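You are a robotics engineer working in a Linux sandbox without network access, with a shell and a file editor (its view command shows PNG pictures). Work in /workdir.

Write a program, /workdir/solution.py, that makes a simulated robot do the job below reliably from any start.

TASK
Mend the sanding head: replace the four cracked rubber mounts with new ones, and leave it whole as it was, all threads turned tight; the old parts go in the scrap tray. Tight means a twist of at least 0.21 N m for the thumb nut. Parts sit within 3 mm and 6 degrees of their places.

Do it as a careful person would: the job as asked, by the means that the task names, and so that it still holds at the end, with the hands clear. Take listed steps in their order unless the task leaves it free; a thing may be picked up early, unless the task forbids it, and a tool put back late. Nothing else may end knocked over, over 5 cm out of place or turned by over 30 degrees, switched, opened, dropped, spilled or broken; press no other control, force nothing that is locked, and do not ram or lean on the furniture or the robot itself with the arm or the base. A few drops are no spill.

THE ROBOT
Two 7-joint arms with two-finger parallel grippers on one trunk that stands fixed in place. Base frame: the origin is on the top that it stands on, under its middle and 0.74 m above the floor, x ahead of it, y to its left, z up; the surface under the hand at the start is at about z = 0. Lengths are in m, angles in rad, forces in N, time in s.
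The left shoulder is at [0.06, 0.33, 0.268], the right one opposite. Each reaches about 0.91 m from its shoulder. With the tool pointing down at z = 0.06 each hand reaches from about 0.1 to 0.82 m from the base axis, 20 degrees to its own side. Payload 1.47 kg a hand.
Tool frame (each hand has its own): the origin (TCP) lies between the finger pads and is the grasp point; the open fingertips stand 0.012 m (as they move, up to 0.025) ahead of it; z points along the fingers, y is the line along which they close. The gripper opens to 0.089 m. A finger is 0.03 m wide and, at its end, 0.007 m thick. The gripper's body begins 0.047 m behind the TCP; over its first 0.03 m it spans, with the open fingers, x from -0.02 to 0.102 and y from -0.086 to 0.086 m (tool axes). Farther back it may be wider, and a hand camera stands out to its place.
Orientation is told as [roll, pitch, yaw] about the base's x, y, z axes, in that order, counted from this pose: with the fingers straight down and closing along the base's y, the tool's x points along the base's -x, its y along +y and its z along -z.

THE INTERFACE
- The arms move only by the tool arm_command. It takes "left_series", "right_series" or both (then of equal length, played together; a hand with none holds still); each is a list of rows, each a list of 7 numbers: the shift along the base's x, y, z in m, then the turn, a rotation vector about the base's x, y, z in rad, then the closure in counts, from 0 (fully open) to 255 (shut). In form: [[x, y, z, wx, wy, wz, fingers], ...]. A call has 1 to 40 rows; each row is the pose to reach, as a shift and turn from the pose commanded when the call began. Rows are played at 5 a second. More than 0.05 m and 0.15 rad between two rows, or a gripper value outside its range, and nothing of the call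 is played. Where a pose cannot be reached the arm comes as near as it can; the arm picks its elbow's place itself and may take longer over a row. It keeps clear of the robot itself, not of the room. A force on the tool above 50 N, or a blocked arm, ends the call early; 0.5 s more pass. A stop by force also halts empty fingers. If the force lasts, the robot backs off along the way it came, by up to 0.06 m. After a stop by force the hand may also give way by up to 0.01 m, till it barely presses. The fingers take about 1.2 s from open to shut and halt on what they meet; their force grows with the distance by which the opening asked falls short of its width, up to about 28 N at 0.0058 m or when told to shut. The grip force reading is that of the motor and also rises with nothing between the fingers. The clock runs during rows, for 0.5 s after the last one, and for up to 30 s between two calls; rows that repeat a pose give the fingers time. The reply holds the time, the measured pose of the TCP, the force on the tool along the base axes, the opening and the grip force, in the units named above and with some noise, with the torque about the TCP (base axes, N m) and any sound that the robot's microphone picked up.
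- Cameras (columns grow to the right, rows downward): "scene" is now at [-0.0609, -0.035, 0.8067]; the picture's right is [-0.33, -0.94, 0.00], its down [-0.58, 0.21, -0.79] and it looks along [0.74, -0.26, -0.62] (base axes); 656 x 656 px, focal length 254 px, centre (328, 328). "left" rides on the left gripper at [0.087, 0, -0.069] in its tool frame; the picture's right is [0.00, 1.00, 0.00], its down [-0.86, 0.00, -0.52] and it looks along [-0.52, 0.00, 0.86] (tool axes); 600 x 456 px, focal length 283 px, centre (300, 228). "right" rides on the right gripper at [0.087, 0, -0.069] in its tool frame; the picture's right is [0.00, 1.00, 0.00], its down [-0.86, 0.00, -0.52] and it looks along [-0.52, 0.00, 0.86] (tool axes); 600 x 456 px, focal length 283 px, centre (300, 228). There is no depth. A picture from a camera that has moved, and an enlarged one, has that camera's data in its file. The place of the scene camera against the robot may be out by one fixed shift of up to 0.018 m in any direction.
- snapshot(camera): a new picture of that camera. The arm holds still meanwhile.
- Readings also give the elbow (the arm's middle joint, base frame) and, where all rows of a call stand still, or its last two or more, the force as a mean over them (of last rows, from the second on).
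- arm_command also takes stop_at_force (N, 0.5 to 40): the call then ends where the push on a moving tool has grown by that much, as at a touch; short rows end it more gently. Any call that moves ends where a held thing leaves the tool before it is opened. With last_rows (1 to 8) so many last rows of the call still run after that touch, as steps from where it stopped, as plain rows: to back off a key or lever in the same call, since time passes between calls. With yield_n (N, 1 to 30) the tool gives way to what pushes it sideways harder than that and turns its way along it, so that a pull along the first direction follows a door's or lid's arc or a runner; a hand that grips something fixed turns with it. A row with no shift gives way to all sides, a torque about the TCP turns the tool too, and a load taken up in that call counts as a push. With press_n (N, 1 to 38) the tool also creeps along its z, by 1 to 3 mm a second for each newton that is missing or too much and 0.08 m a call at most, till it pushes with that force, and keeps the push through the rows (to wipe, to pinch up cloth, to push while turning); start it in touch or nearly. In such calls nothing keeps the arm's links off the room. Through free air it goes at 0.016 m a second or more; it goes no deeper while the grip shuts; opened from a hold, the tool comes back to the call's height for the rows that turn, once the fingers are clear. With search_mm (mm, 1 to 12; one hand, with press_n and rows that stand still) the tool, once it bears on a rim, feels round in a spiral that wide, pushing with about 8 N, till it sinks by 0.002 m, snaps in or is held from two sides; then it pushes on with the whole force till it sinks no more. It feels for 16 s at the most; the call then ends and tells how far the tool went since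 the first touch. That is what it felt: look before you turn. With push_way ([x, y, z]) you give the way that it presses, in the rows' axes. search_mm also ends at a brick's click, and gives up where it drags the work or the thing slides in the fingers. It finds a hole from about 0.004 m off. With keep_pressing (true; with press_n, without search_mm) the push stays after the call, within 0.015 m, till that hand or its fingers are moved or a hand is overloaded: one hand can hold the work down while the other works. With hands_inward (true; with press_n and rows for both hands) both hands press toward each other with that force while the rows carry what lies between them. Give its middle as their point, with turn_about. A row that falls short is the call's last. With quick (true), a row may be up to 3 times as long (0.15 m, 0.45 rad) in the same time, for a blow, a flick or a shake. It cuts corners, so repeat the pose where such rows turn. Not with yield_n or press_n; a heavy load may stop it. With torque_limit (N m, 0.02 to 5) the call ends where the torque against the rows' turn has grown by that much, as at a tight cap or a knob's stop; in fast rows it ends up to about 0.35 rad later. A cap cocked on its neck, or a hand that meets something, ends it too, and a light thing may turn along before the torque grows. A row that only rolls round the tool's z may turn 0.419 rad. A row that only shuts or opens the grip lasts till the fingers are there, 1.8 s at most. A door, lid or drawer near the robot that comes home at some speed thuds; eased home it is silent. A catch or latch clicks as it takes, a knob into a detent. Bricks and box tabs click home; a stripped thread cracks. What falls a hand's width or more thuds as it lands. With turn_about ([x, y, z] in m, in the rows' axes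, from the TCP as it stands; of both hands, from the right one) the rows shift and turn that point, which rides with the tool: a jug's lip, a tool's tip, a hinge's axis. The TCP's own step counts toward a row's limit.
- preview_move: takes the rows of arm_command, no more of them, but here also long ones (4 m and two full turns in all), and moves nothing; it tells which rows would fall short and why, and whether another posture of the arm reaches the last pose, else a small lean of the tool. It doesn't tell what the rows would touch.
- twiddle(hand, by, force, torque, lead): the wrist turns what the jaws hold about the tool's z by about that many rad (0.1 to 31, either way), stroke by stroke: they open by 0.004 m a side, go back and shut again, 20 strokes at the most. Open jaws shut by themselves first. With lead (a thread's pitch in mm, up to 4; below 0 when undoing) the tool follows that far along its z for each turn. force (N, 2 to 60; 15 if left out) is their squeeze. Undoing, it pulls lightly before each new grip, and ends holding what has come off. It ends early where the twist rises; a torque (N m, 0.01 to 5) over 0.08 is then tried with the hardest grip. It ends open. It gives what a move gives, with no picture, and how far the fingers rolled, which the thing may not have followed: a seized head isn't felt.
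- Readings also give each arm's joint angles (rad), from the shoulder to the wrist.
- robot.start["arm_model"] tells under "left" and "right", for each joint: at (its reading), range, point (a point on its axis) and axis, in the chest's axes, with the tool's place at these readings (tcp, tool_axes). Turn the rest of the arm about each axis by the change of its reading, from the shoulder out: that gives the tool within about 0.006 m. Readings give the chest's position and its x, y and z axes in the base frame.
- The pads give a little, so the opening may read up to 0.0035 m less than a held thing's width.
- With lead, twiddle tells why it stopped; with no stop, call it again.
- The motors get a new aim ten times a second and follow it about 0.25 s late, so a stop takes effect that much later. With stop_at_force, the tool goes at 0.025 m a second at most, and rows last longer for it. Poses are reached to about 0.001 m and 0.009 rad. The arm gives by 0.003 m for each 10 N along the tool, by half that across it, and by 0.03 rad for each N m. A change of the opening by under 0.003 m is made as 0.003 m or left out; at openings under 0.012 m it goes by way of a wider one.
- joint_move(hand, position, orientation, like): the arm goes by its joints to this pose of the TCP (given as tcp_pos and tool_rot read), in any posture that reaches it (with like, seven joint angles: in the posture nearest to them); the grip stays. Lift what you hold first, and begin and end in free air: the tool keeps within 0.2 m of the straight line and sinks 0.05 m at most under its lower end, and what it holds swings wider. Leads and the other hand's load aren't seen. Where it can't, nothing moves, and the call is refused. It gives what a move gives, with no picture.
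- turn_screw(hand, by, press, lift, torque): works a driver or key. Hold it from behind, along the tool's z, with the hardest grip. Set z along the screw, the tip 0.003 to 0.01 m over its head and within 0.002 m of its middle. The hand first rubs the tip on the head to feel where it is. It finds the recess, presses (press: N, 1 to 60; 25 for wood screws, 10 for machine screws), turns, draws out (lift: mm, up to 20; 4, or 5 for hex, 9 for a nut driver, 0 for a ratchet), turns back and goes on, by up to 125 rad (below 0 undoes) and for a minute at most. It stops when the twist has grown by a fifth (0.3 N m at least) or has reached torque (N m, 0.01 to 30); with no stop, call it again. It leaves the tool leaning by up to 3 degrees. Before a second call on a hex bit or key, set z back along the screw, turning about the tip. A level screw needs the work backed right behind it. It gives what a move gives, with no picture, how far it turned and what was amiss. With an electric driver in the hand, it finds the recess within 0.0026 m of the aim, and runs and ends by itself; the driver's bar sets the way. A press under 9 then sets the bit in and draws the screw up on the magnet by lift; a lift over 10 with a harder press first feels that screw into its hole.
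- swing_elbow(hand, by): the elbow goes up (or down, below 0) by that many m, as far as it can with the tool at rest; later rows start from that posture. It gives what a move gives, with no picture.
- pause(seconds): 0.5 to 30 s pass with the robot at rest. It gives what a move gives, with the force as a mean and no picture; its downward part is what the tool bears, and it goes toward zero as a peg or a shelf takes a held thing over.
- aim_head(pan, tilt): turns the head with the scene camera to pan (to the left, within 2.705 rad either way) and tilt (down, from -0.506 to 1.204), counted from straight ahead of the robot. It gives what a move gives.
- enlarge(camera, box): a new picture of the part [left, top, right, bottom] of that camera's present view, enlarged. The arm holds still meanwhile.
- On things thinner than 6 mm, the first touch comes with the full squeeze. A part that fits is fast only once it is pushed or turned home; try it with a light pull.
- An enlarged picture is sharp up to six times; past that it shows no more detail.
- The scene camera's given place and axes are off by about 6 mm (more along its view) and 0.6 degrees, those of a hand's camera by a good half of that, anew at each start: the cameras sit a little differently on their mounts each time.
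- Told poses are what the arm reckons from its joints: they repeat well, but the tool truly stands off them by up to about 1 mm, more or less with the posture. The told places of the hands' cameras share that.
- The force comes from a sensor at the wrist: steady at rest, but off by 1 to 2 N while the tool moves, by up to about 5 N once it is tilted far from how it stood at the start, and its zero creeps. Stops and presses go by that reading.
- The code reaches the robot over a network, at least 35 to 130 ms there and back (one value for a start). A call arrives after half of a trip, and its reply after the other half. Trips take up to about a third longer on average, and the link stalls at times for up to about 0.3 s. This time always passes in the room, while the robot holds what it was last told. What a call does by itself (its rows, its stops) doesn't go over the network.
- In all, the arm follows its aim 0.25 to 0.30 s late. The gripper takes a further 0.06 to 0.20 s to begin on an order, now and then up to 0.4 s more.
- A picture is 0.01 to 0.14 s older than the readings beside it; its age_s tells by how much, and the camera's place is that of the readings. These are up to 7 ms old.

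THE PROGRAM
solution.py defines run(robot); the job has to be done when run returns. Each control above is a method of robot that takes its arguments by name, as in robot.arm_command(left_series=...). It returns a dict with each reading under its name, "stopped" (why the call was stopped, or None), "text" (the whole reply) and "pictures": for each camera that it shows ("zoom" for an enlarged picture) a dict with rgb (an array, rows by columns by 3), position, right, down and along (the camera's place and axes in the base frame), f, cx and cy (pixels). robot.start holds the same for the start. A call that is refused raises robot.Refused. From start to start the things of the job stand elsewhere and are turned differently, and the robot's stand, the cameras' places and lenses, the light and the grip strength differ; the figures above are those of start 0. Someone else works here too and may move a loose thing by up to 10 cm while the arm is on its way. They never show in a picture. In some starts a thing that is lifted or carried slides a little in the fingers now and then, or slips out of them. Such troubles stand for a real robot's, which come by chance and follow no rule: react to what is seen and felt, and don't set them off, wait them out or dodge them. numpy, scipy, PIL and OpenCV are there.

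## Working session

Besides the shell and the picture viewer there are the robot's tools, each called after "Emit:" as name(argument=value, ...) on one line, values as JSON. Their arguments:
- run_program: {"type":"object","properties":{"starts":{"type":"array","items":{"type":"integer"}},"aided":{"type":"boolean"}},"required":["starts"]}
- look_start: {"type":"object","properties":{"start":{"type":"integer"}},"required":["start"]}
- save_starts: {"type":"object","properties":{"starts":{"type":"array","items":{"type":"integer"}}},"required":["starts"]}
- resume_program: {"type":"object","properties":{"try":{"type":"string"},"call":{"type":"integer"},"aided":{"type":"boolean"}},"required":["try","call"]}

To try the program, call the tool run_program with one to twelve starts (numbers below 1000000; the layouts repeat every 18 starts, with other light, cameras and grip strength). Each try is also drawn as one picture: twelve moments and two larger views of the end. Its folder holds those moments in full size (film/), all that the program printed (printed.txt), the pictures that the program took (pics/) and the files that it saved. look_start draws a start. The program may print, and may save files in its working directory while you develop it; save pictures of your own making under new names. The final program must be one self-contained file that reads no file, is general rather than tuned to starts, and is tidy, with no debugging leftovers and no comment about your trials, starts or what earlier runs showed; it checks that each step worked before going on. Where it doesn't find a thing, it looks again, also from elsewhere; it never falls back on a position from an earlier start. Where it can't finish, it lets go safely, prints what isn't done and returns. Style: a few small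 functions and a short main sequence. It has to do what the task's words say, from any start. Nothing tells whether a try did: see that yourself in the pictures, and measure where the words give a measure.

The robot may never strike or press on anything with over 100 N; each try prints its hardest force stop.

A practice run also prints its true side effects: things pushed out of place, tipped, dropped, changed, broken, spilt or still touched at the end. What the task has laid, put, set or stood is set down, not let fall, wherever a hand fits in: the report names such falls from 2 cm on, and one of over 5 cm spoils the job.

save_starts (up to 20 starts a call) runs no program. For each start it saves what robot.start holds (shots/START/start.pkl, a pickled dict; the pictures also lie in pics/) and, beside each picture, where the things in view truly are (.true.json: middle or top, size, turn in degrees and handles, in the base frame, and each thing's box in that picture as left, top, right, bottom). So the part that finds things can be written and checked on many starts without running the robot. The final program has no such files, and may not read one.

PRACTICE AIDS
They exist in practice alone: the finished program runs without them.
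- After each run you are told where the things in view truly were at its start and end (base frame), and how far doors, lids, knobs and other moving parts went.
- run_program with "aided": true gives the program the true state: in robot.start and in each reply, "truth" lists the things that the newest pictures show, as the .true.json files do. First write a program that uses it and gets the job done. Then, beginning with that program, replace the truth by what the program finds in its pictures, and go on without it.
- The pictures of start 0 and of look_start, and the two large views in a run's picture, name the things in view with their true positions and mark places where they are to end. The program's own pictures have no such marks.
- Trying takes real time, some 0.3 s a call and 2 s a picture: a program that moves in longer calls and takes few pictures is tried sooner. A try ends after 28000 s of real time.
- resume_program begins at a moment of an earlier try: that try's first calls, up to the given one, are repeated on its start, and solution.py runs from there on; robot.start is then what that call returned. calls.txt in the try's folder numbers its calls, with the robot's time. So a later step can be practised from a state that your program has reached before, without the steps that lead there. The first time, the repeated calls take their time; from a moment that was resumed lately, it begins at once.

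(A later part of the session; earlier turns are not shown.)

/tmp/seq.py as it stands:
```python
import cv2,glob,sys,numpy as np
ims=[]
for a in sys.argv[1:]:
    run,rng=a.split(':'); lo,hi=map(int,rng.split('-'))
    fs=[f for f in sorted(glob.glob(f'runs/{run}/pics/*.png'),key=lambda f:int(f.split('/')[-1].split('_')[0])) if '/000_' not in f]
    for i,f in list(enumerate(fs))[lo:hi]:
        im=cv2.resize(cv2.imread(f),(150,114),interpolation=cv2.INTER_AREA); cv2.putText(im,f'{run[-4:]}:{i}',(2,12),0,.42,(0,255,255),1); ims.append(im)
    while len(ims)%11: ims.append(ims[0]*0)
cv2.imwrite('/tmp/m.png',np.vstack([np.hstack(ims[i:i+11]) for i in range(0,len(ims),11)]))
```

Emit:
run_program(starts=[8100,8101,8102,8103,8104,8105,8106,8107,8108,8109,8110,8111])

```text
start 8100: the program ran to its end; ended at 1116 s after 467 calls; force stops 0; side effects: none; picture: runs/064_start8100/film.png
truly, at the start (base frame, m): new rubber mount middle [0.39, -0.343, 0.028], turned -35.0 degrees; new rubber mount middle [0.416, -0.307, 0.028], turned -35.0 degrees; new rubber mount middle [0.442, -0.27, 0.028], turned -35.0 degrees; new rubber mount middle [0.469, -0.233, 0.028], turned -35.0 degrees; pad plate middle [0.506, -0.414, 0.109], turned -45.0 degrees; sanding pad middle [0.506, -0.414, 0.124], turned -45.0 degrees; cracked rubber mount middle [0.449, -0.383, 0.092], turned -45.0 degrees; cracked rubber mount middle [0.474, -0.357, 0.092], turned -45.0 degrees; cracked rubber mount middle [0.562, -0.445, 0.092], turned -45.0 degrees; scrap tray top [0.667, -0.493, 0.004], turned 127.0 degrees; spares block middle [0.413, -0.277, 0.008], turned -35.0 degrees; leaflet middle [0.743, -0.223, 0.133], turned -38.0 degrees
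truly, at the end (base frame, m): new rubber mount middle [0.449, -0.383, 0.092], turned 60.0 degrees; new rubber mount middle [0.562, -0.445, 0.092], turned -75.0 degrees; new rubber mount middle [0.475, -0.358, 0.092], turned -45.0 degrees; new rubber mount middle [0.537, -0.47, 0.092], turned -75.0 degrees; pad plate middle [0.506, -0.414, 0.109], turned -45.0 degrees; sanding pad middle [0.506, -0.414, 0.124], turned -45.0 degrees; cracked rubber mount middle [0.679, -0.459, 0.022], turned 30.0 degrees; cracked rubber mount middle [0.631, -0.496, 0.022], turned 135.0 degrees; cracked rubber mount middle [0.703, -0.491, 0.022], turned -150.0 degrees; cracked rubber mount middle [0.656, -0.527, 0.022], turned 165.0 degrees; scrap tray top [0.667, -0.493, 0.004], turned 127.0 degrees; walnut panel middle [0.696, -0.682, 0.047], turned -45.0 degrees; scrap tray middle [0.667, -0.493, 0.015], turned 127.0 degrees; walnut panel middle [0.732, -0.647, 0.047], turned -45.0 degrees; cross bar middle [0.659, -0.734, 0.015], turned -45.0 degrees; cross bar middle [0.622, -0.771, 0.015], turned -45.0 degrees

start 8101: the program ran to its end; ended at 1152 s after 528 calls; force stops 0; side effects: none; picture: runs/064_start8101/film.png
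truly, at the start (base frame, m): new rubber mount middle [0.467, 0.289, 0.028], turned 52.0 degrees; new rubber mount middle [0.432, 0.317, 0.028], turned 52.0 degrees; new rubber mount middle [0.396, 0.345, 0.028], turned 52.0 degrees; new rubber mount middle [0.361, 0.372, 0.028], turned 52.0 degrees; pad plate middle [0.484, 0.435, 0.109], turned 45.0 degrees; sanding pad middle [0.484, 0.435, 0.124], turned 45.0 degrees; cracked rubber mount middle [0.453, 0.378, 0.092], turned 45.0 degrees; cracked rubber mount middle [0.428, 0.404, 0.092], turned 45.0 degrees; scrap tray top [0.656, 0.525, 0.004], turned 38.0 degrees; spares block middle [0.402, 0.315, 0.008], turned 52.0 degrees; leaflet middle [0.372, 0.578, 0.133], turned 46.0 degrees
truly, at the end (base frame, m): sanding pad middle [0.485, 0.435, 0.124], turned 45.0 degrees; cracked rubber mount middle [0.622, 0.536, 0.022], turned 135.0 degrees; cracked rubber mount middle [0.659, 0.49, 0.022], turned 135.0 degrees; cracked rubber mount middle [0.653, 0.561, 0.022], turned -25.0 degrees; cracked rubber mount middle [0.69, 0.514, 0.022], turned -30.0 degrees; scrap tray top [0.656, 0.525, 0.004], turned 38.0 degrees; scrap tray middle [0.656, 0.525, 0.015], turned 38.0 degrees; walnut panel middle [0.753, 0.626, 0.047], turned 45.0 degrees; walnut panel middle [0.718, 0.661, 0.047], turned 45.0 degrees; cross bar middle [0.805, 0.588, 0.015], turned 45.0 degrees; cross bar middle [0.841, 0.552, 0.015], turned 45.0 degrees; panel rack middle [0.7, 0.679, 0.012], turned 45.0 degrees; leaflet middle [0.372, 0.578, 0.133], turned 46.0 degrees; walnut panel middle [0.647, 0.732, 0.047], turned 45.0 degrees; spares block middle [0.402, 0.315, 0.008], turned 52.0 degrees

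start 8102: the program ran to its end; ended at 1131 s after 522 calls; force stops 0; side effects: none; picture: runs/064_start8102/film.png
truly, at the start (base frame, m): new rubber mount middle [0.54, 0.275, 0.028], turned 61.0 degrees; new rubber mount middle [0.501, 0.297, 0.028], turned 61.0 degrees; new rubber mount middle [0.462, 0.319, 0.028], turned 61.0 degrees; new rubber mount middle [0.422, 0.341, 0.028], turned 61.0 degrees; pad plate middle [0.484, 0.435, 0.109], turned 45.0 degrees; sanding pad middle [0.484, 0.435, 0.124], turned 45.0 degrees; cracked rubber mount middle [0.453, 0.378, 0.092], turned 45.0 degrees; cracked rubber mount middle [0.428, 0.404, 0.092], turned 45.0 degrees; cracked rubber mount middle [0.541, 0.466, 0.092], turned 45.0 degrees; cracked rubber mount middle [0.515, 0.492, 0.092], turned 45.0 degrees; scrap tray top [0.588, 0.56, 0.004], turned -82.0 degrees; leaflet middle [0.287, 0.706, 0.133], turned 38.0 degrees
truly, at the end (base frame, m): pad plate middle [0.485, 0.435, 0.109], turned 45.0 degrees; sanding pad middle [0.485, 0.435, 0.124], turned 45.0 degrees; cracked rubber mount middle [0.615, 0.582, 0.022], turned 15.0 degrees; cracked rubber mount middle [0.556, 0.575, 0.022], turned 30.0 degrees; cracked rubber mount middle [0.62, 0.544, 0.022], turned 15.0 degrees; scrap tray middle [0.588, 0.56, 0.015], turned -82.0 degrees; walnut panel middle [0.753, 0.626, 0.047], turned 45.0 degrees; cross bar middle [0.805, 0.588, 0.015], turned 45.0 degrees; cross bar middle [0.841, 0.552, 0.015], turned 45.0 degrees; spares block middle [0.472, 0.291, 0.008], turned 61.0 degrees; panel rack middle [0.7, 0.679, 0.012], turned 45.0 degrees

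start 8103: the program ran to its end; ended at 1166 s after 572 calls; force stops 0; side effects: none; picture: runs/064_start8103/film.png
truly, at the start (base frame, m): new rubber mount middle [0.46, 0.228, 0.028], turned 34.0 degrees; new rubber mount middle [0.435, 0.265, 0.028], turned 34.0 degrees; new rubber mount middle [0.41, 0.303, 0.028], turned 34.0 degrees; new rubber mount middle [0.384, 0.34, 0.028], turned 34.0 degrees; pad plate middle [0.484, 0.435, 0.109], turned 45.0 degrees; sanding pad middle [0.484, 0.435, 0.124], turned 45.0 degrees; cracked rubber mount middle [0.453, 0.378, 0.092], turned 45.0 degrees; cracked rubber mount middle [0.428, 0.404, 0.092], turned 45.0 degrees; scrap tray top [0.6, 0.567, 0.004], turned 54.0 degrees; leaflet middle [0.301, 0.653, 0.133], turned 38.0 degrees; leaflet middle [-0.006, 0.459, 0.811], turned 45.0 degrees; spares block middle [0.406, 0.273, 0.008], turned 34.0 degrees
truly, at the end (base frame, m): sanding pad middle [0.485, 0.435, 0.124], turned 45.0 degrees; cracked rubber mount middle [0.564, 0.568, 0.022], turned 150.0 degrees; cracked rubber mount middle [0.612, 0.533, 0.022], turned 15.0 degrees; cracked rubber mount middle [0.588, 0.6, 0.022], turned -15.0 degrees; cracked rubber mount middle [0.636, 0.565, 0.022], turned -109.0 degrees; scrap tray top [0.6, 0.567, 0.004], turned 54.0 degrees; scrap tray middle [0.6, 0.567, 0.015], turned 54.0 degrees; walnut panel middle [0.718, 0.661, 0.047], turned 45.0 degrees; walnut panel middle [0.682, 0.697, 0.047], turned 45.0 degrees; panel rack middle [0.7, 0.679, 0.012], turned 45.0 degrees; walnut panel middle [0.647, 0.732, 0.047], turned 45.0 degrees; spares block middle [0.406, 0.272, 0.008], turned 34.0 degrees; leaflet middle [0.301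, 0.653, 0.133], turned 38.0 degrees

start 8104: the program ran to its end; ended at 1172 s after 500 calls; force stops 0; side effects: none; picture: runs/064_start8104/film.png
truly, at the start (base frame, m): new rubber mount middle [0.274, -0.42, 0.028], turned -47.0 degrees; new rubber mount middle [0.307, -0.389, 0.028], turned -47.0 degrees; new rubber mount middle [0.339, -0.359, 0.028], turned -47.0 degrees; new rubber mount middle [0.372, -0.328, 0.028], turned -47.0 degrees; pad plate middle [0.506, -0.414, 0.109], turned -45.0 degrees; sanding pad middle [0.506, -0.414, 0.124], turned -45.0 degrees; cracked rubber mount middle [0.449, -0.383, 0.092], turned -45.0 degrees; cracked rubber mount middle [0.474, -0.357, 0.092], turned -45.0 degrees; cracked rubber mount middle [0.537, -0.47, 0.092], turned -45.0 degrees; scrap tray top [0.61, -0.56, 0.004], turned -40.0 degrees; leaflet middle [0.757, -0.207, 0.133], turned -49.0 degrees; spares block middle [0.309, -0.359, 0.008], turned -47.0 degrees; scrap tray middle [0.61, -0.56, 0.015], turned -40.0 degrees
truly, at the end (base frame, m): new rubber mount middle [0.536, -0.47, 0.092], turned -45.0 degrees; new rubber mount middle [0.449, -0.383, 0.092], turned -45.0 degrees; new rubber mount middle [0.474, -0.357, 0.092], turned -119.0 degrees; pad plate middle [0.506, -0.413, 0.109], turned -45.0 degrees; sanding pad middle [0.506, -0.413, 0.124], turned -45.0 degrees; cracked rubber mount middle [0.606, -0.595, 0.022], turned -56.0 degrees; cracked rubber mount middle [0.645, -0.548, 0.022], turned -45.0 degrees; cracked rubber mount middle [0.576, -0.57, 0.022], turned 45.0 degrees; cracked rubber mount middle [0.614, -0.523, 0.022], turned 45.0 degrees; scrap tray top [0.61, -0.56, 0.004], turned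 -40.0 degrees; scrap tray middle [0.61, -0.56, 0.015], turned -40.0 degrees; walnut panel middle [0.697, -0.682, 0.047], turned -45.0 degrees; walnut panel middle [0.732, -0.647, 0.047], turned -45.0 degrees; cross bar middle [0.659, -0.734, 0.015], turned -45.0 degrees; cross bar middle [0.622, -0.771, 0.015], turned -45.0 degrees; walnut panel middle [0.767, -0.612, 0.047], turned -45.0 degrees

start 8105: the program ran to its end; ended at 1114 s after 458 calls; force stops 0; side effects: none; picture: runs/064_start8105/film.png
truly, at the start (base frame, m): new rubber mount middle [0.351, -0.393, 0.028], turned -40.0 degrees; new rubber mount middle [0.38, -0.359, 0.028], turned -40.0 degrees; new rubber mount middle [0.409, -0.325, 0.028], turned -40.0 degrees; new rubber mount middle [0.438, -0.291, 0.028], turned -40.0 degrees; pad plate middle [0.506, -0.414, 0.109], turned -45.0 degrees; sanding pad middle [0.506, -0.414, 0.124], turned -45.0 degrees; cracked rubber mount middle [0.449, -0.383, 0.092], turned -45.0 degrees; cracked rubber mount middle [0.537, -0.47, 0.092], turned -45.0 degrees; scrap tray top [0.617, -0.55, 0.004], turned -52.0 degrees; spares block middle [0.379, -0.329, 0.008], turned -40.0 degrees; leaflet middle [0.705, -0.258, 0.133], turned -47.0 degrees
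truly, at the end (base frame, m): new rubber mount middle [0.537, -0.47, 0.092], turned -45.0 degrees; new rubber mount middle [0.449, -0.383, 0.092], turned 45.0 degrees; pad plate middle [0.506, -0.414, 0.109], turned -45.0 degrees; sanding pad middle [0.506, -0.414, 0.124], turned -45.0 degrees; cracked rubber mount middle [0.629, -0.516, 0.022], turned 45.0 degrees; cracked rubber mount middle [0.581, -0.554, 0.022], turned 45.0 degrees; cracked rubber mount middle [0.653, -0.548, 0.022], turned -165.0 degrees; cracked rubber mount middle [0.606, -0.585, 0.022], turned -165.0 degrees; scrap tray top [0.617, -0.55, 0.004], turned -52.0 degrees; scrap tray middle [0.617, -0.55, 0.015], turned -52.0 degrees; walnut panel middle [0.696, -0.682, 0.047], turned -45.0 degrees; walnut panel middle [0.732, -0.647, 0.047], turned -45.0 degrees; cross bar middle [0.659, -0.734, 0.015], turned -45.0 degrees; cross bar middle [0.622, -0.771, 0.015], turned -45.0 degrees; walnut panel middle [0.767, -0.612, 0.047], turned -45.0 degrees; panel rack middle [0.75, -0.629, 0.012], turned -45.0 degrees

start 8106: the program ran to its end; ended at 1147 s after 530 calls; force stops 0; side effects: none; picture: runs/064_start8106/film.png
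truly, at the start (base frame, m): new rubber mount middle [0.495, 0.246, 0.028], turned 46.0 degrees; new rubber mount middle [0.463, 0.277, 0.028], turned 46.0 degrees; new rubber mount middle [0.43, 0.308, 0.028], turned 46.0 degrees; new rubber mount middle [0.398, 0.339, 0.028], turned 46.0 degrees; pad plate middle [0.484, 0.435, 0.109], turned 45.0 degrees; sanding pad middle [0.484, 0.435, 0.124], turned 45.0 degrees; cracked rubber mount middle [0.453, 0.378, 0.092], turned 45.0 degrees; cracked rubber mount middle [0.428, 0.404, 0.092], turned 45.0 degrees; cracked rubber mount middle [0.515, 0.492, 0.092], turned 45.0 degrees; scrap tray top [0.634, 0.426, 0.004], turned -22.0 degrees; leaflet middle [0.327, 0.689, 0.133], turned 59.0 degrees
truly, at the end (base frame, m): pad plate middle [0.484, 0.435, 0.109], turned 45.0 degrees; sanding pad middle [0.484, 0.435, 0.124], turned 45.0 degrees; cracked rubber mount middle [0.627, 0.462, 0.022], turned -15.0 degrees; cracked rubber mount middle [0.604, 0.406, 0.022], turned 46.0 degrees; cracked rubber mount middle [0.664, 0.447, 0.022], turned -15.0 degrees; cracked rubber mount middle [0.641, 0.391, 0.022], turned 75.0 degrees; scrap tray top [0.635, 0.426, 0.004], turned -22.0 degrees; scrap tray middle [0.635, 0.426, 0.015], turned -22.0 degrees; walnut panel middle [0.753, 0.626, 0.047], turned 45.0 degrees; walnut panel middle [0.718, 0.661, 0.047], turned 45.0 degrees; cross bar middle [0.805, 0.588, 0.015], turned 45.0 degrees; cross bar middle [0.841, 0.552, 0.015], turned 45.0 degrees; panel rack middle [0.7, 0.679, 0.012], turned 45.0 degrees; spares block middle [0.433, 0.279, 0.008], turned 47.0 degrees; leaflet middle [0.327, 0.689, 0.133], turned 59.0 degrees

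start 8107: the program ran to its end; ended at 1124 s after 530 calls; force stops 0; side effects: none; picture: runs/064_start8107/film.png
truly, at the start (base frame, m): new rubber mount middle [0.492, 0.23, 0.028], turned 48.0 degrees; new rubber mount middle [0.458, 0.26, 0.028], turned 48.0 degrees; new rubber mount middle [0.425, 0.29, 0.028], turned 48.0 degrees; new rubber mount middle [0.391, 0.32, 0.028], turned 48.0 degrees; pad plate middle [0.484, 0.435, 0.109], turned 45.0 degrees; sanding pad middle [0.484, 0.435, 0.124], turned 45.0 degrees; scrap tray top [0.554, 0.579, 0.004], turned -98.0 degrees; spares block middle [0.428, 0.261, 0.008], turned 48.0 degrees
truly, at the end (base frame, m): sanding pad middle [0.485, 0.435, 0.124], turned 45.0 degrees; cracked rubber mount middle [0.582, 0.554, 0.022], turned 15.0 degrees; cracked rubber mount middle [0.528, 0.603, 0.022], turned 15.0 degrees; cracked rubber mount middle [0.587, 0.595, 0.022], turned 0.0 degrees; scrap tray middle [0.554, 0.579, 0.015], turned -98.0 degrees; walnut panel middle [0.718, 0.661, 0.047], turned 45.0 degrees; walnut panel middle [0.682, 0.697, 0.047], turned 45.0 degrees; panel rack middle [0.7, 0.679, 0.012], turned 45.0 degrees; walnut panel middle [0.647, 0.732, 0.047], turned 45.0 degrees; spares block middle [0.428, 0.26, 0.008], turned 48.0 degrees

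start 8108: the program ran to its end; ended at 1081 s after 434 calls; force stops 0; side effects: none; picture: runs/064_start8108/film.png
truly, at the start (base frame, m): new rubber mount middle [0.378, -0.437, 0.028], turned -36.0 degrees; new rubber mount middle [0.404, -0.401, 0.028], turned -36.0 degrees; new rubber mount middle [0.431, -0.364, 0.028], turned -36.0 degrees; new rubber mount middle [0.457, -0.328, 0.028], turned -36.0 degrees; pad plate middle [0.541, -0.449, 0.109], turned -45.0 degrees; sanding pad middle [0.541, -0.449, 0.124], turned -45.0 degrees; cracked rubber mount middle [0.484, -0.418, 0.092], turned -45.0 degrees; cracked rubber mount middle [0.51, -0.392, 0.092], turned -45.0 degrees; cracked rubber mount middle [0.572, -0.506, 0.092], turned -45.0 degrees; scrap tray top [0.46, -0.563, 0.004], turned -124.0 degrees; leaflet middle [0.699, -0.292, 0.133], turned -48.0 degrees; spares block middle [0.401, -0.371, 0.008], turned -36.0 degrees; scrap tray middle [0.46, -0.563, 0.015], turned -124.0 degrees
truly, at the end (base frame, m): new rubber mount middle [0.572, -0.506, 0.092], turned -45.0 degrees; new rubber mount middle [0.597, -0.48, 0.092], turned -75.0 degrees; new rubber mount middle [0.484, -0.418, 0.092], turned 59.0 degrees; pad plate middle [0.541, -0.449, 0.109], turned -45.0 degrees; sanding pad middle [0.541, -0.449, 0.124], turned -45.0 degrees; cracked rubber mount middle [0.424, -0.563, 0.022], turned -30.0 degrees; cracked rubber mount middle [0.473, -0.596, 0.022], turned -30.0 degrees; cracked rubber mount middle [0.447, -0.529, 0.022], turned -30.0 degrees; cracked rubber mount middle [0.496, -0.562, 0.022], turned -30.0 degrees; scrap tray top [0.46, -0.563, 0.004], turned -124.0 degrees; scrap tray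 middle [0.46, -0.563, 0.015], turned -124.0 degrees; walnut panel middle [0.732, -0.718, 0.047], turned -45.0 degrees; walnut panel middle [0.767, -0.682, 0.047], turned -45.0 degrees; cross bar middle [0.694, -0.769, 0.015], turned -45.0 degrees; cross bar middle [0.658, -0.806, 0.015], turned -45.0 degrees; leaflet middle [0.699, -0.292, 0.133], turned -48.0 degrees

start 8109: the program ran to its end; ended at 1249 s after 553 calls; force stops 0; side effects: none; picture: runs/064_start8109/film.png
truly, at the start (base frame, m): new rubber mount middle [0.494, 0.241, 0.028], turned 46.0 degrees; new rubber mount middle [0.462, 0.273, 0.028], turned 46.0 degrees; new rubber mount middle [0.429, 0.304, 0.028], turned 46.0 degrees; new rubber mount middle [0.397, 0.335, 0.028], turned 46.0 degrees; pad plate middle [0.484, 0.435, 0.109], turned 45.0 degrees; sanding pad middle [0.484, 0.435, 0.124], turned 45.0 degrees; cracked rubber mount middle [0.453, 0.378, 0.092], turned 45.0 degrees; cracked rubber mount middle [0.428, 0.404, 0.092], turned 45.0 degrees; scrap tray top [0.589, 0.58, 0.004], turned 54.0 degrees; spares block middle [0.431, 0.274, 0.008], turned 46.0 degrees; leaflet middle [0.333, 0.609, 0.133], turned 42.0 degrees
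truly, at the end (base frame, m): pad plate middle [0.484, 0.434, 0.109], turned 45.0 degrees; sanding pad middle [0.484, 0.434, 0.124], turned 45.0 degrees; cracked rubber mount middle [0.553, 0.581, 0.022], turned -7.0 degrees; cracked rubber mount middle [0.601, 0.547, 0.022], turned -15.0 degrees; cracked rubber mount middle [0.576, 0.615, 0.022], turned -15.0 degrees; cracked rubber mount middle [0.625, 0.578, 0.022], turned -135.0 degrees; scrap tray top [0.589, 0.58, 0.004], turned 54.0 degrees; scrap tray middle [0.589, 0.58, 0.015], turned 54.0 degrees; walnut panel middle [0.718, 0.661, 0.047], turned 45.0 degrees; walnut panel middle [0.682, 0.697, 0.047], turned 45.0 degrees; panel rack middle [0.7, 0.679, 0.012], turned 45.0 degrees; walnut panel middle [0.647, 0.732, 0.047], turned 45.0 degrees; spares block middle [0.431, 0.274, 0.008], turned 46.0 degrees; leaflet middle [0.333, 0.609, 0.133], turned 42.0 degrees

start 8110: the program ran to its end; ended at 1136 s after 522 calls; force stops 0; side effects: none; picture: runs/064_start8110/film.png
truly, at the start (base frame, m): new rubber mount middle [0.513, 0.248, 0.028], turned 56.0 degrees; new rubber mount middle [0.475, 0.273, 0.028], turned 56.0 degrees; new rubber mount middle [0.438, 0.298, 0.028], turned 56.0 degrees; new rubber mount middle [0.4, 0.323, 0.028], turned 56.0 degrees; pad plate middle [0.484, 0.435, 0.109], turned 45.0 degrees; sanding pad middle [0.484, 0.435, 0.124], turned 45.0 degrees; cracked rubber mount middle [0.453, 0.378, 0.092], turned 45.0 degrees; cracked rubber mount middle [0.428, 0.404, 0.092], turned 45.0 degrees; cracked rubber mount middle [0.515, 0.492, 0.092], turned 45.0 degrees; scrap tray top [0.65, 0.52, 0.004], turned 39.0 degrees; leaflet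 middle [0.314, 0.652, 0.133], turned 45.0 degrees; leaflet middle [-0.006, 0.459, 0.811], turned 45.0 degrees
truly, at the end (base frame, m): sanding pad middle [0.484, 0.435, 0.124], turned 45.0 degrees; cracked rubber mount middle [0.616, 0.531, 0.022], turned 135.0 degrees; cracked rubber mount middle [0.653, 0.484, 0.022], turned 135.0 degrees; cracked rubber mount middle [0.647, 0.556, 0.022], turned -15.0 degrees; cracked rubber mount middle [0.685, 0.51, 0.022], turned -30.0 degrees; scrap tray top [0.65, 0.52, 0.004], turned 39.0 degrees; scrap tray middle [0.65, 0.52, 0.015], turned 39.0 degrees; walnut panel middle [0.753, 0.626, 0.047], turned 45.0 degrees; cross bar middle [0.805, 0.588, 0.015], turned 45.0 degrees; cross bar middle [0.841, 0.552, 0.015], turned 45.0 degrees; panel rack middle [0.7, 0.679, 0.012], turned 45.0 degrees; walnut panel middle [0.647, 0.732, 0.047], turned 45.0 degrees; spares block middle [0.446, 0.269, 0.008], turned 57.0 degrees; leaflet middle [0.314, 0.652, 0.133], turned 45.0 degrees

start 8111: the program ran to its end; ended at 1074 s after 439 calls; force stops 0; side effects: none; picture: runs/064_start8111/film.png
truly, at the start (base frame, m): new rubber mount middle [0.353, -0.331, 0.028], turned -45.0 degrees; new rubber mount middle [0.385, -0.299, 0.028], turned -45.0 degrees; new rubber mount middle [0.416, -0.267, 0.028], turned -45.0 degrees; new rubber mount middle [0.448, -0.236, 0.028], turned -45.0 degrees; pad plate middle [0.506, -0.414, 0.109], turned -45.0 degrees; sanding pad middle [0.506, -0.414, 0.124], turned -45.0 degrees; cracked rubber mount middle [0.449, -0.383, 0.092], turned -45.0 degrees; cracked rubber mount middle [0.474, -0.357, 0.092], turned -45.0 degrees; cracked rubber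 mount middle [0.562, -0.445, 0.092], turned -45.0 degrees; scrap tray top [0.593, -0.554, 0.004], turned 147.0 degrees; spares block middle [0.386, -0.269, 0.008], turned -45.0 degrees; leaflet middle [0.693, -0.246, 0.133], turned -46.0 degrees; scrap tray middle [0.593, -0.554, 0.015], turned 147.0 degrees
truly, at the end (base frame, m): new rubber mount middle [0.449, -0.382, 0.092], turned -47.0 degrees; new rubber mount middle [0.562, -0.445, 0.092], turned -60.0 degrees; new rubber mount middle [0.475, -0.357, 0.092], turned -58.0 degrees; new rubber mount middle [0.536, -0.47, 0.092], turned -51.0 degrees; pad plate middle [0.505, -0.414, 0.109], turned -46.0 degrees; sanding pad middle [0.505, -0.414, 0.124], turned -45.0 degrees; cracked rubber mount middle [0.592, -0.519, 0.022], turned 60.0 degrees; cracked rubber mount middle [0.559, -0.567, 0.022], turned 60.0 degrees; cracked rubber mount middle [0.626, -0.541, 0.022], turned 45.0 degrees; cracked rubber mount middle [0.593, -0.59, 0.022], turned -40.0 degrees; scrap tray top [0.593, -0.554, 0.004], turned 147.0 degrees; scrap tray middle [0.593, -0.554, 0.015], turned 147.0 degrees; walnut panel middle [0.696, -0.682, 0.047], turned -45.0 degrees; walnut panel middle [0.732, -0.647, 0.047], turned -45.0 degrees; cross bar middle [0.659, -0.734, 0.015], turned -45.0 degrees; cross bar middle [0.622, -0.771, 0.015], turned -45.0 degrees
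```

```bash
cd /workdir; for d in runs/064_*; do echo "$d pics $(ls $d/pics/*.png | wc -l) twiddles $(grep -c twiddle $d/calls.txt) printed: [$(cat $d/printed.txt)]"; done; python3 /tmp/seq.py 064_start8100:9-200 064_start8102:9-200 064_start8103:9-200 064_start8104:9-200; cp /tmp/m.png /tmp/m1.png; python3 /tmp/seq.py 064_start8105:9-200 064_start8107:9-200 064_start8109:9-200 064_start8101:9-200; cp /tmp/m.png /tmp/m2.png; python3 /tmp/seq.py 064_start8106:9-200 064_start8108:9-200 064_start8110:9-200 064_start8111:9-200; cp /tmp/m.png /tmp/m3.png
```

```text
runs/064_start8100 pics 41 twiddles 16 printed: []
runs/064_start8101 pics 37 twiddles 16 printed: []
runs/064_start8102 pics 37 twiddles 16 printed: []
runs/064_start8103 pics 43 twiddles 16 printed: []
runs/064_start8104 pics 49 twiddles 16 printed: []
runs/064_start8105 pics 41 twiddles 16 printed: []
runs/064_start8106 pics 37 twiddles 16 printed: []
runs/064_start8107 pics 37 twiddles 16 printed: []
runs/064_start8108 pics 37 twiddles 16 printed: []
runs/064_start8109 pics 37 twiddles 17 printed: []
runs/064_start8110 pics 38 twiddles 16 printed: []
runs/064_start8111 pics 37 twiddles 16 printed: []
```

View /tmp/m1.png

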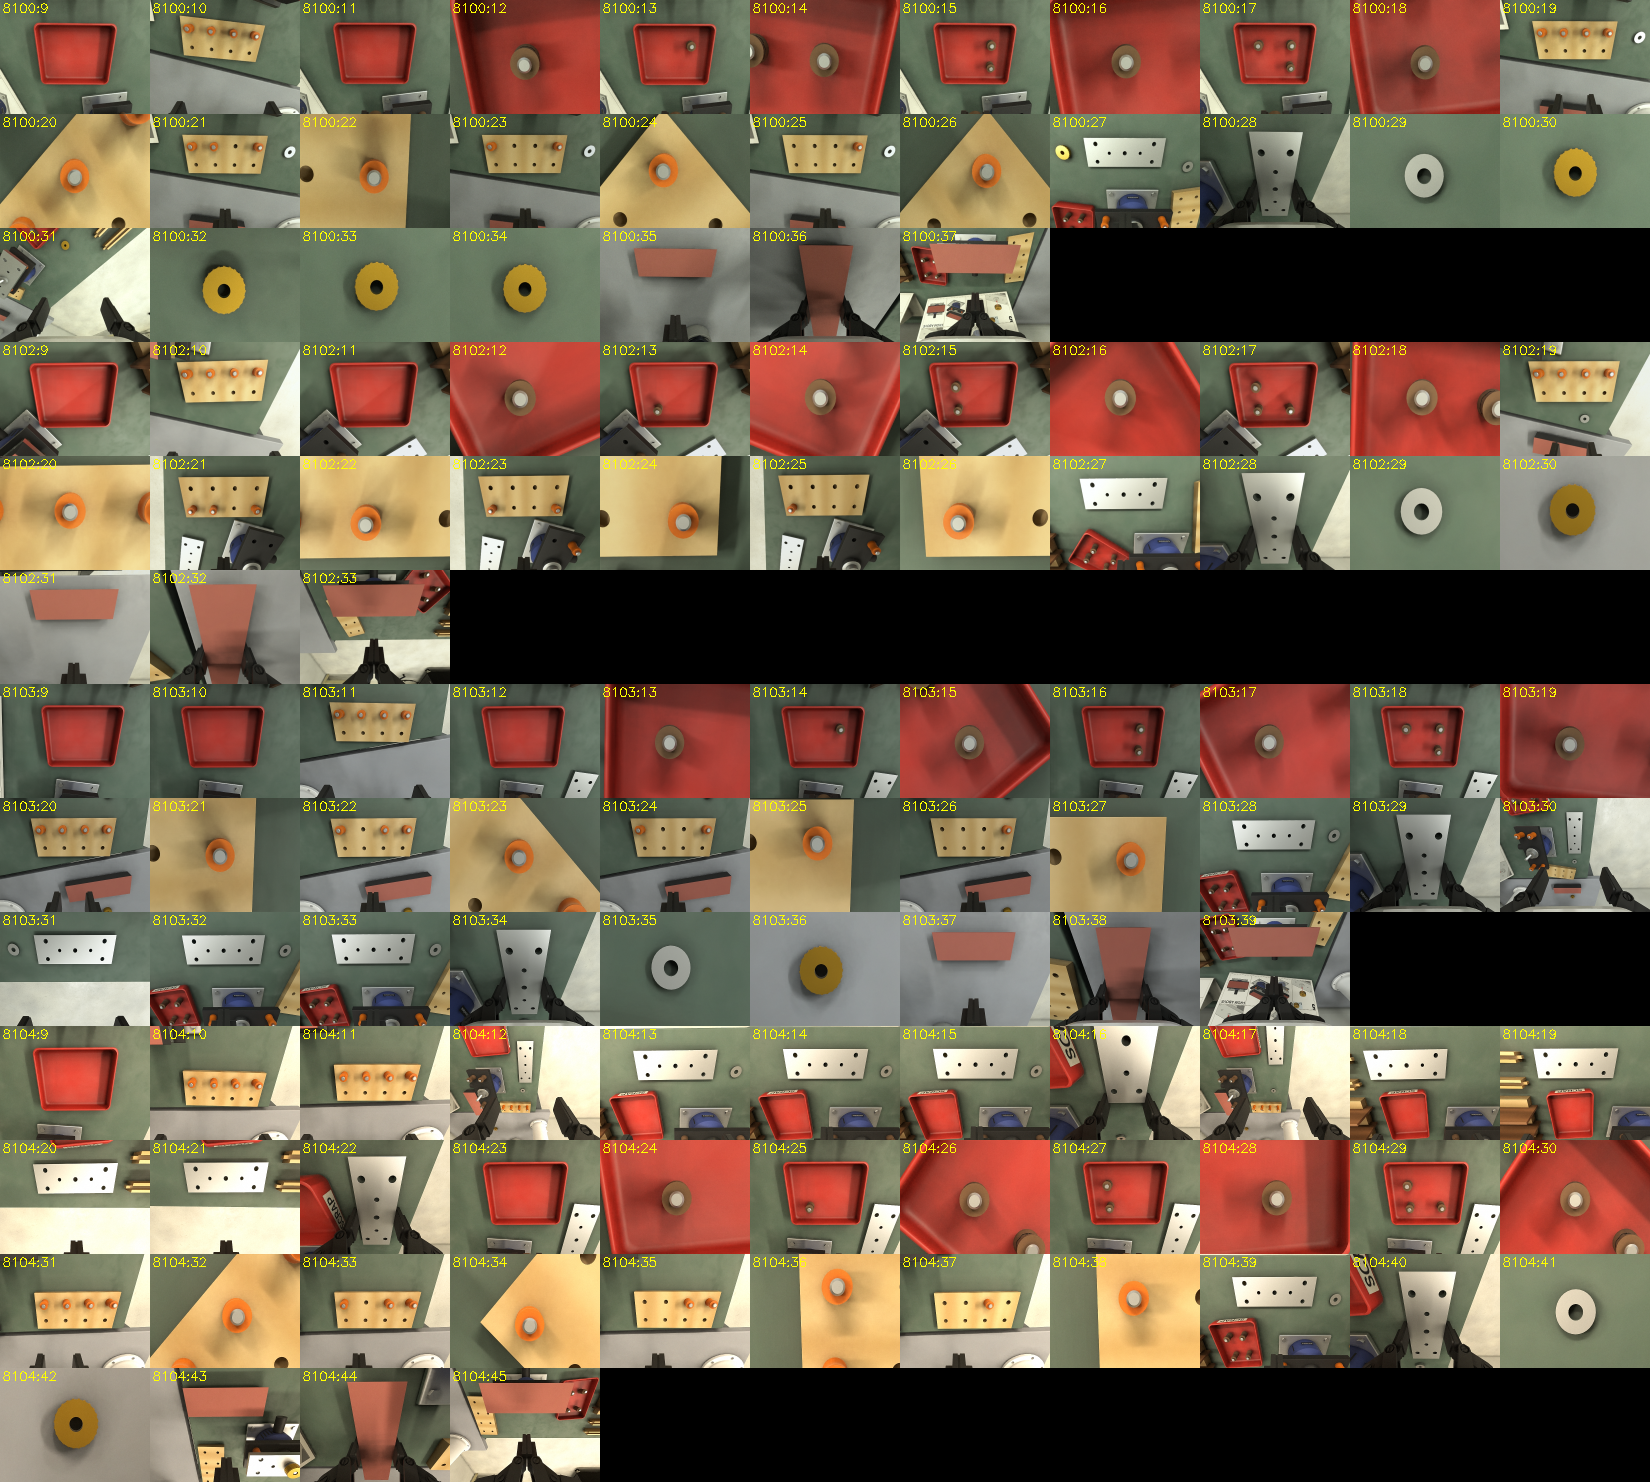

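View /tmp/m2.png

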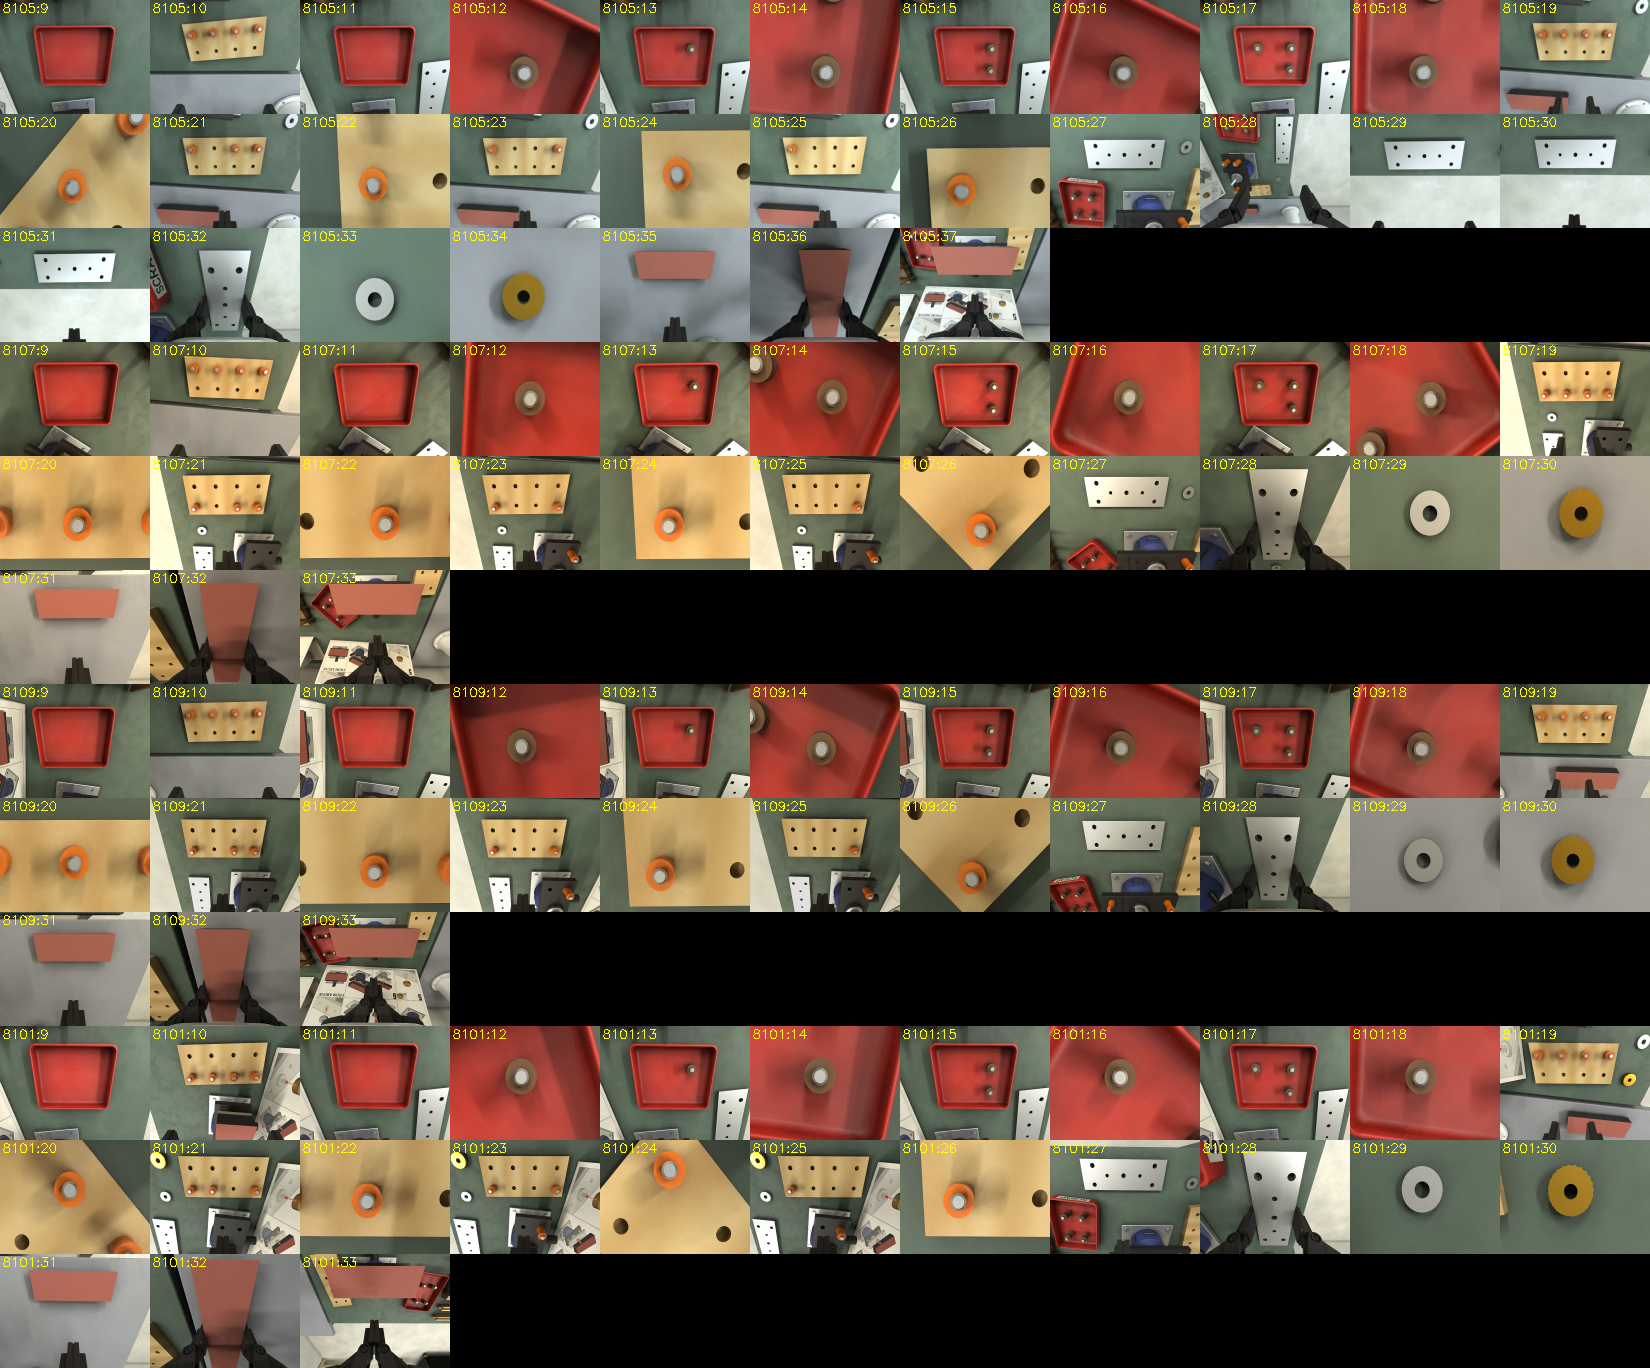

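View /tmp/m3.png

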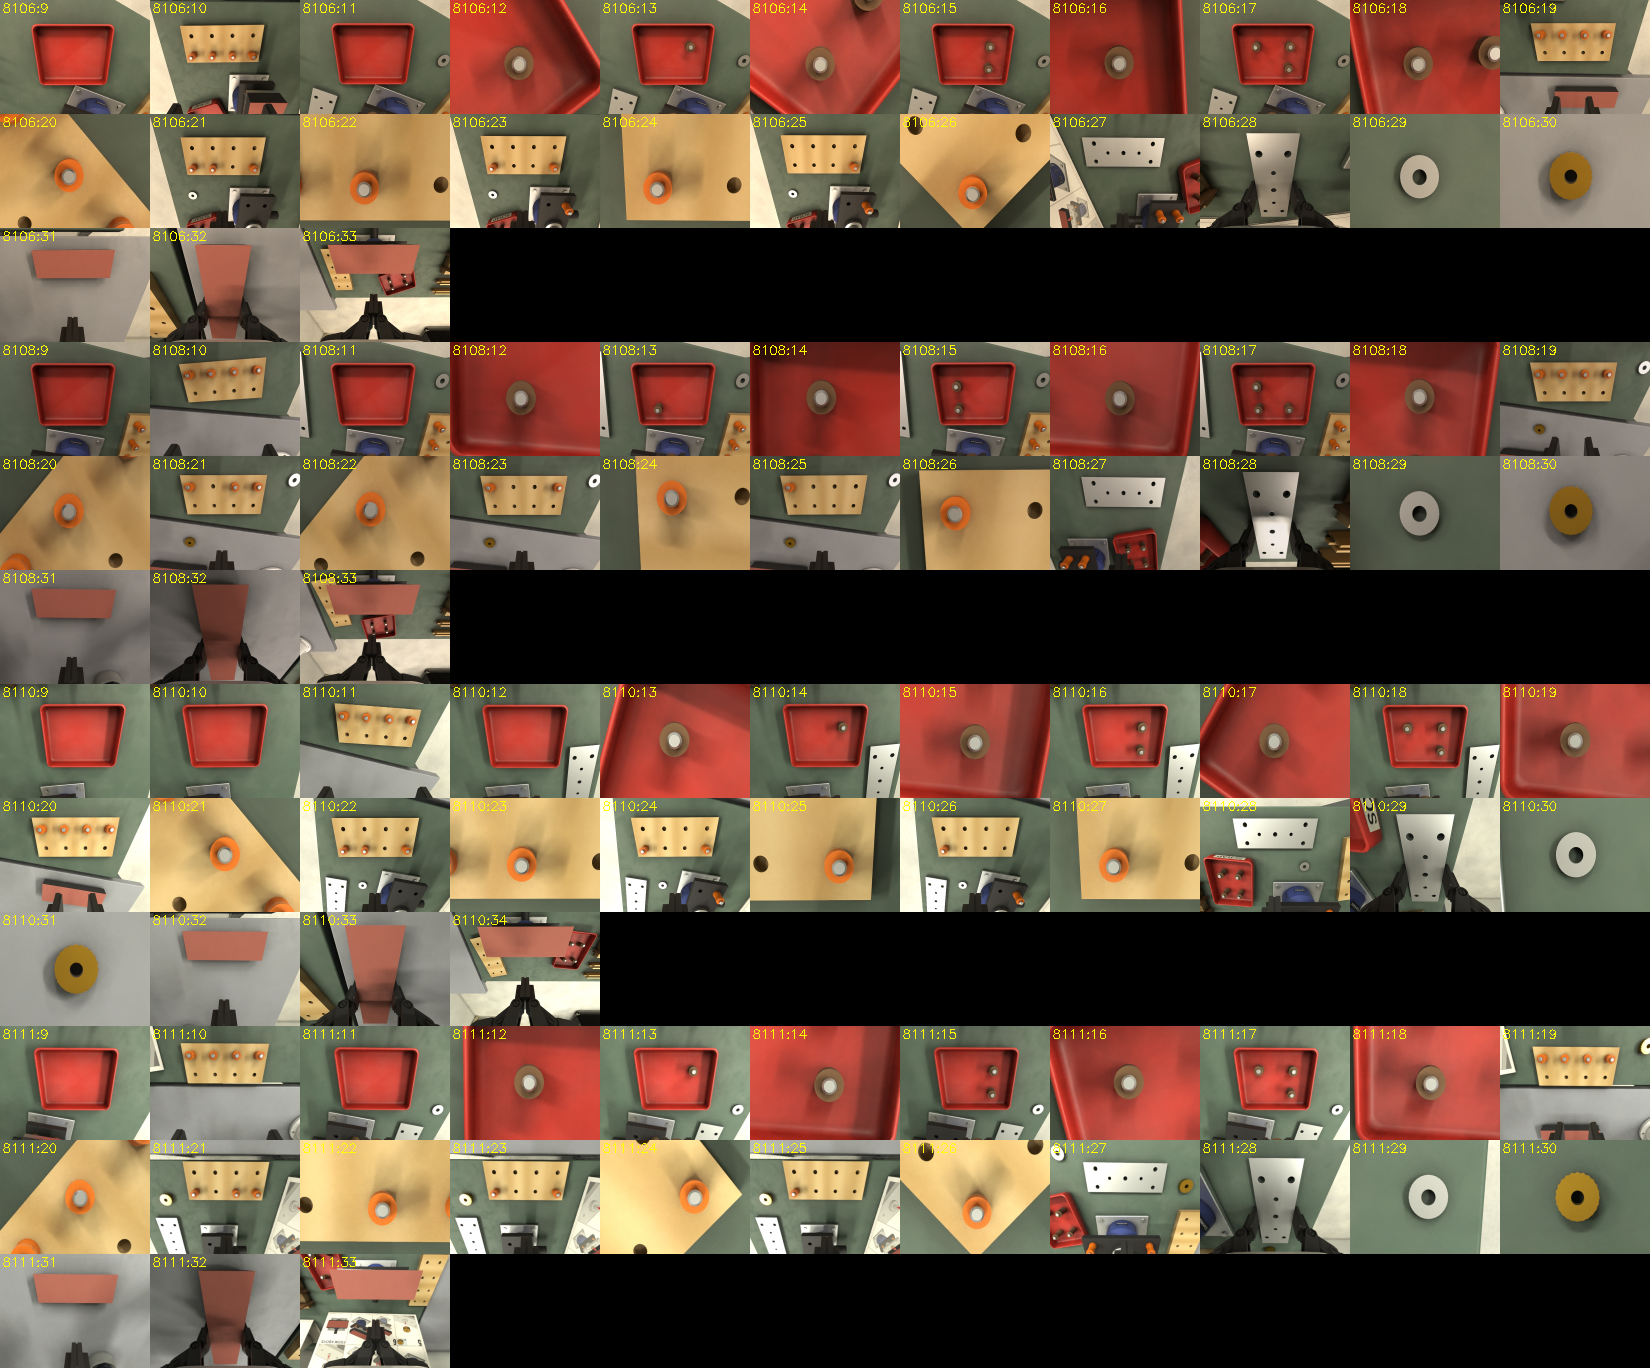

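```bash
cd /workdir; for s in 8109 8106; do echo $s; grep twiddle runs/064_start$s/calls.txt | awk '{printf "%s@%s ", $1,$2}'; echo; done; cmp solution.py runs/064_start8111/solution.py && echo "final file is the tested one"; grep -n "open(\|truth\|pickle\|log(" solution.py; grep -n "print(" solution.py
```

```text
8109
78@180.2 86@262.2 94@317.2 101@388.6 464@990.0 467@1004.4 470@1018.9 473@1033.4 476@1047.9 479@1062.4 482@1076.9 485@1091.4 488@1105.9 491@1120.4 494@1134.9 497@1149.2 500@1171.0 
8106
77@174.5 85@256.4 93@308.5 443@883.9 446@898.4 449@913.4 452@928.1 455@942.8 458@957.5 461@972.1 464@986.5 467@1000.9 470@1015.5 473@1030.2 476@1044.9 479@1066.8 
final file is the tested one
128:    tints = np.log(rgb[:, ::2] / rgb[:, 1:2])
1062:        print(f'Stopped: {trouble}. Not done:', ', '.join(step.__name__.replace('_', ' ') for step in steps))
```

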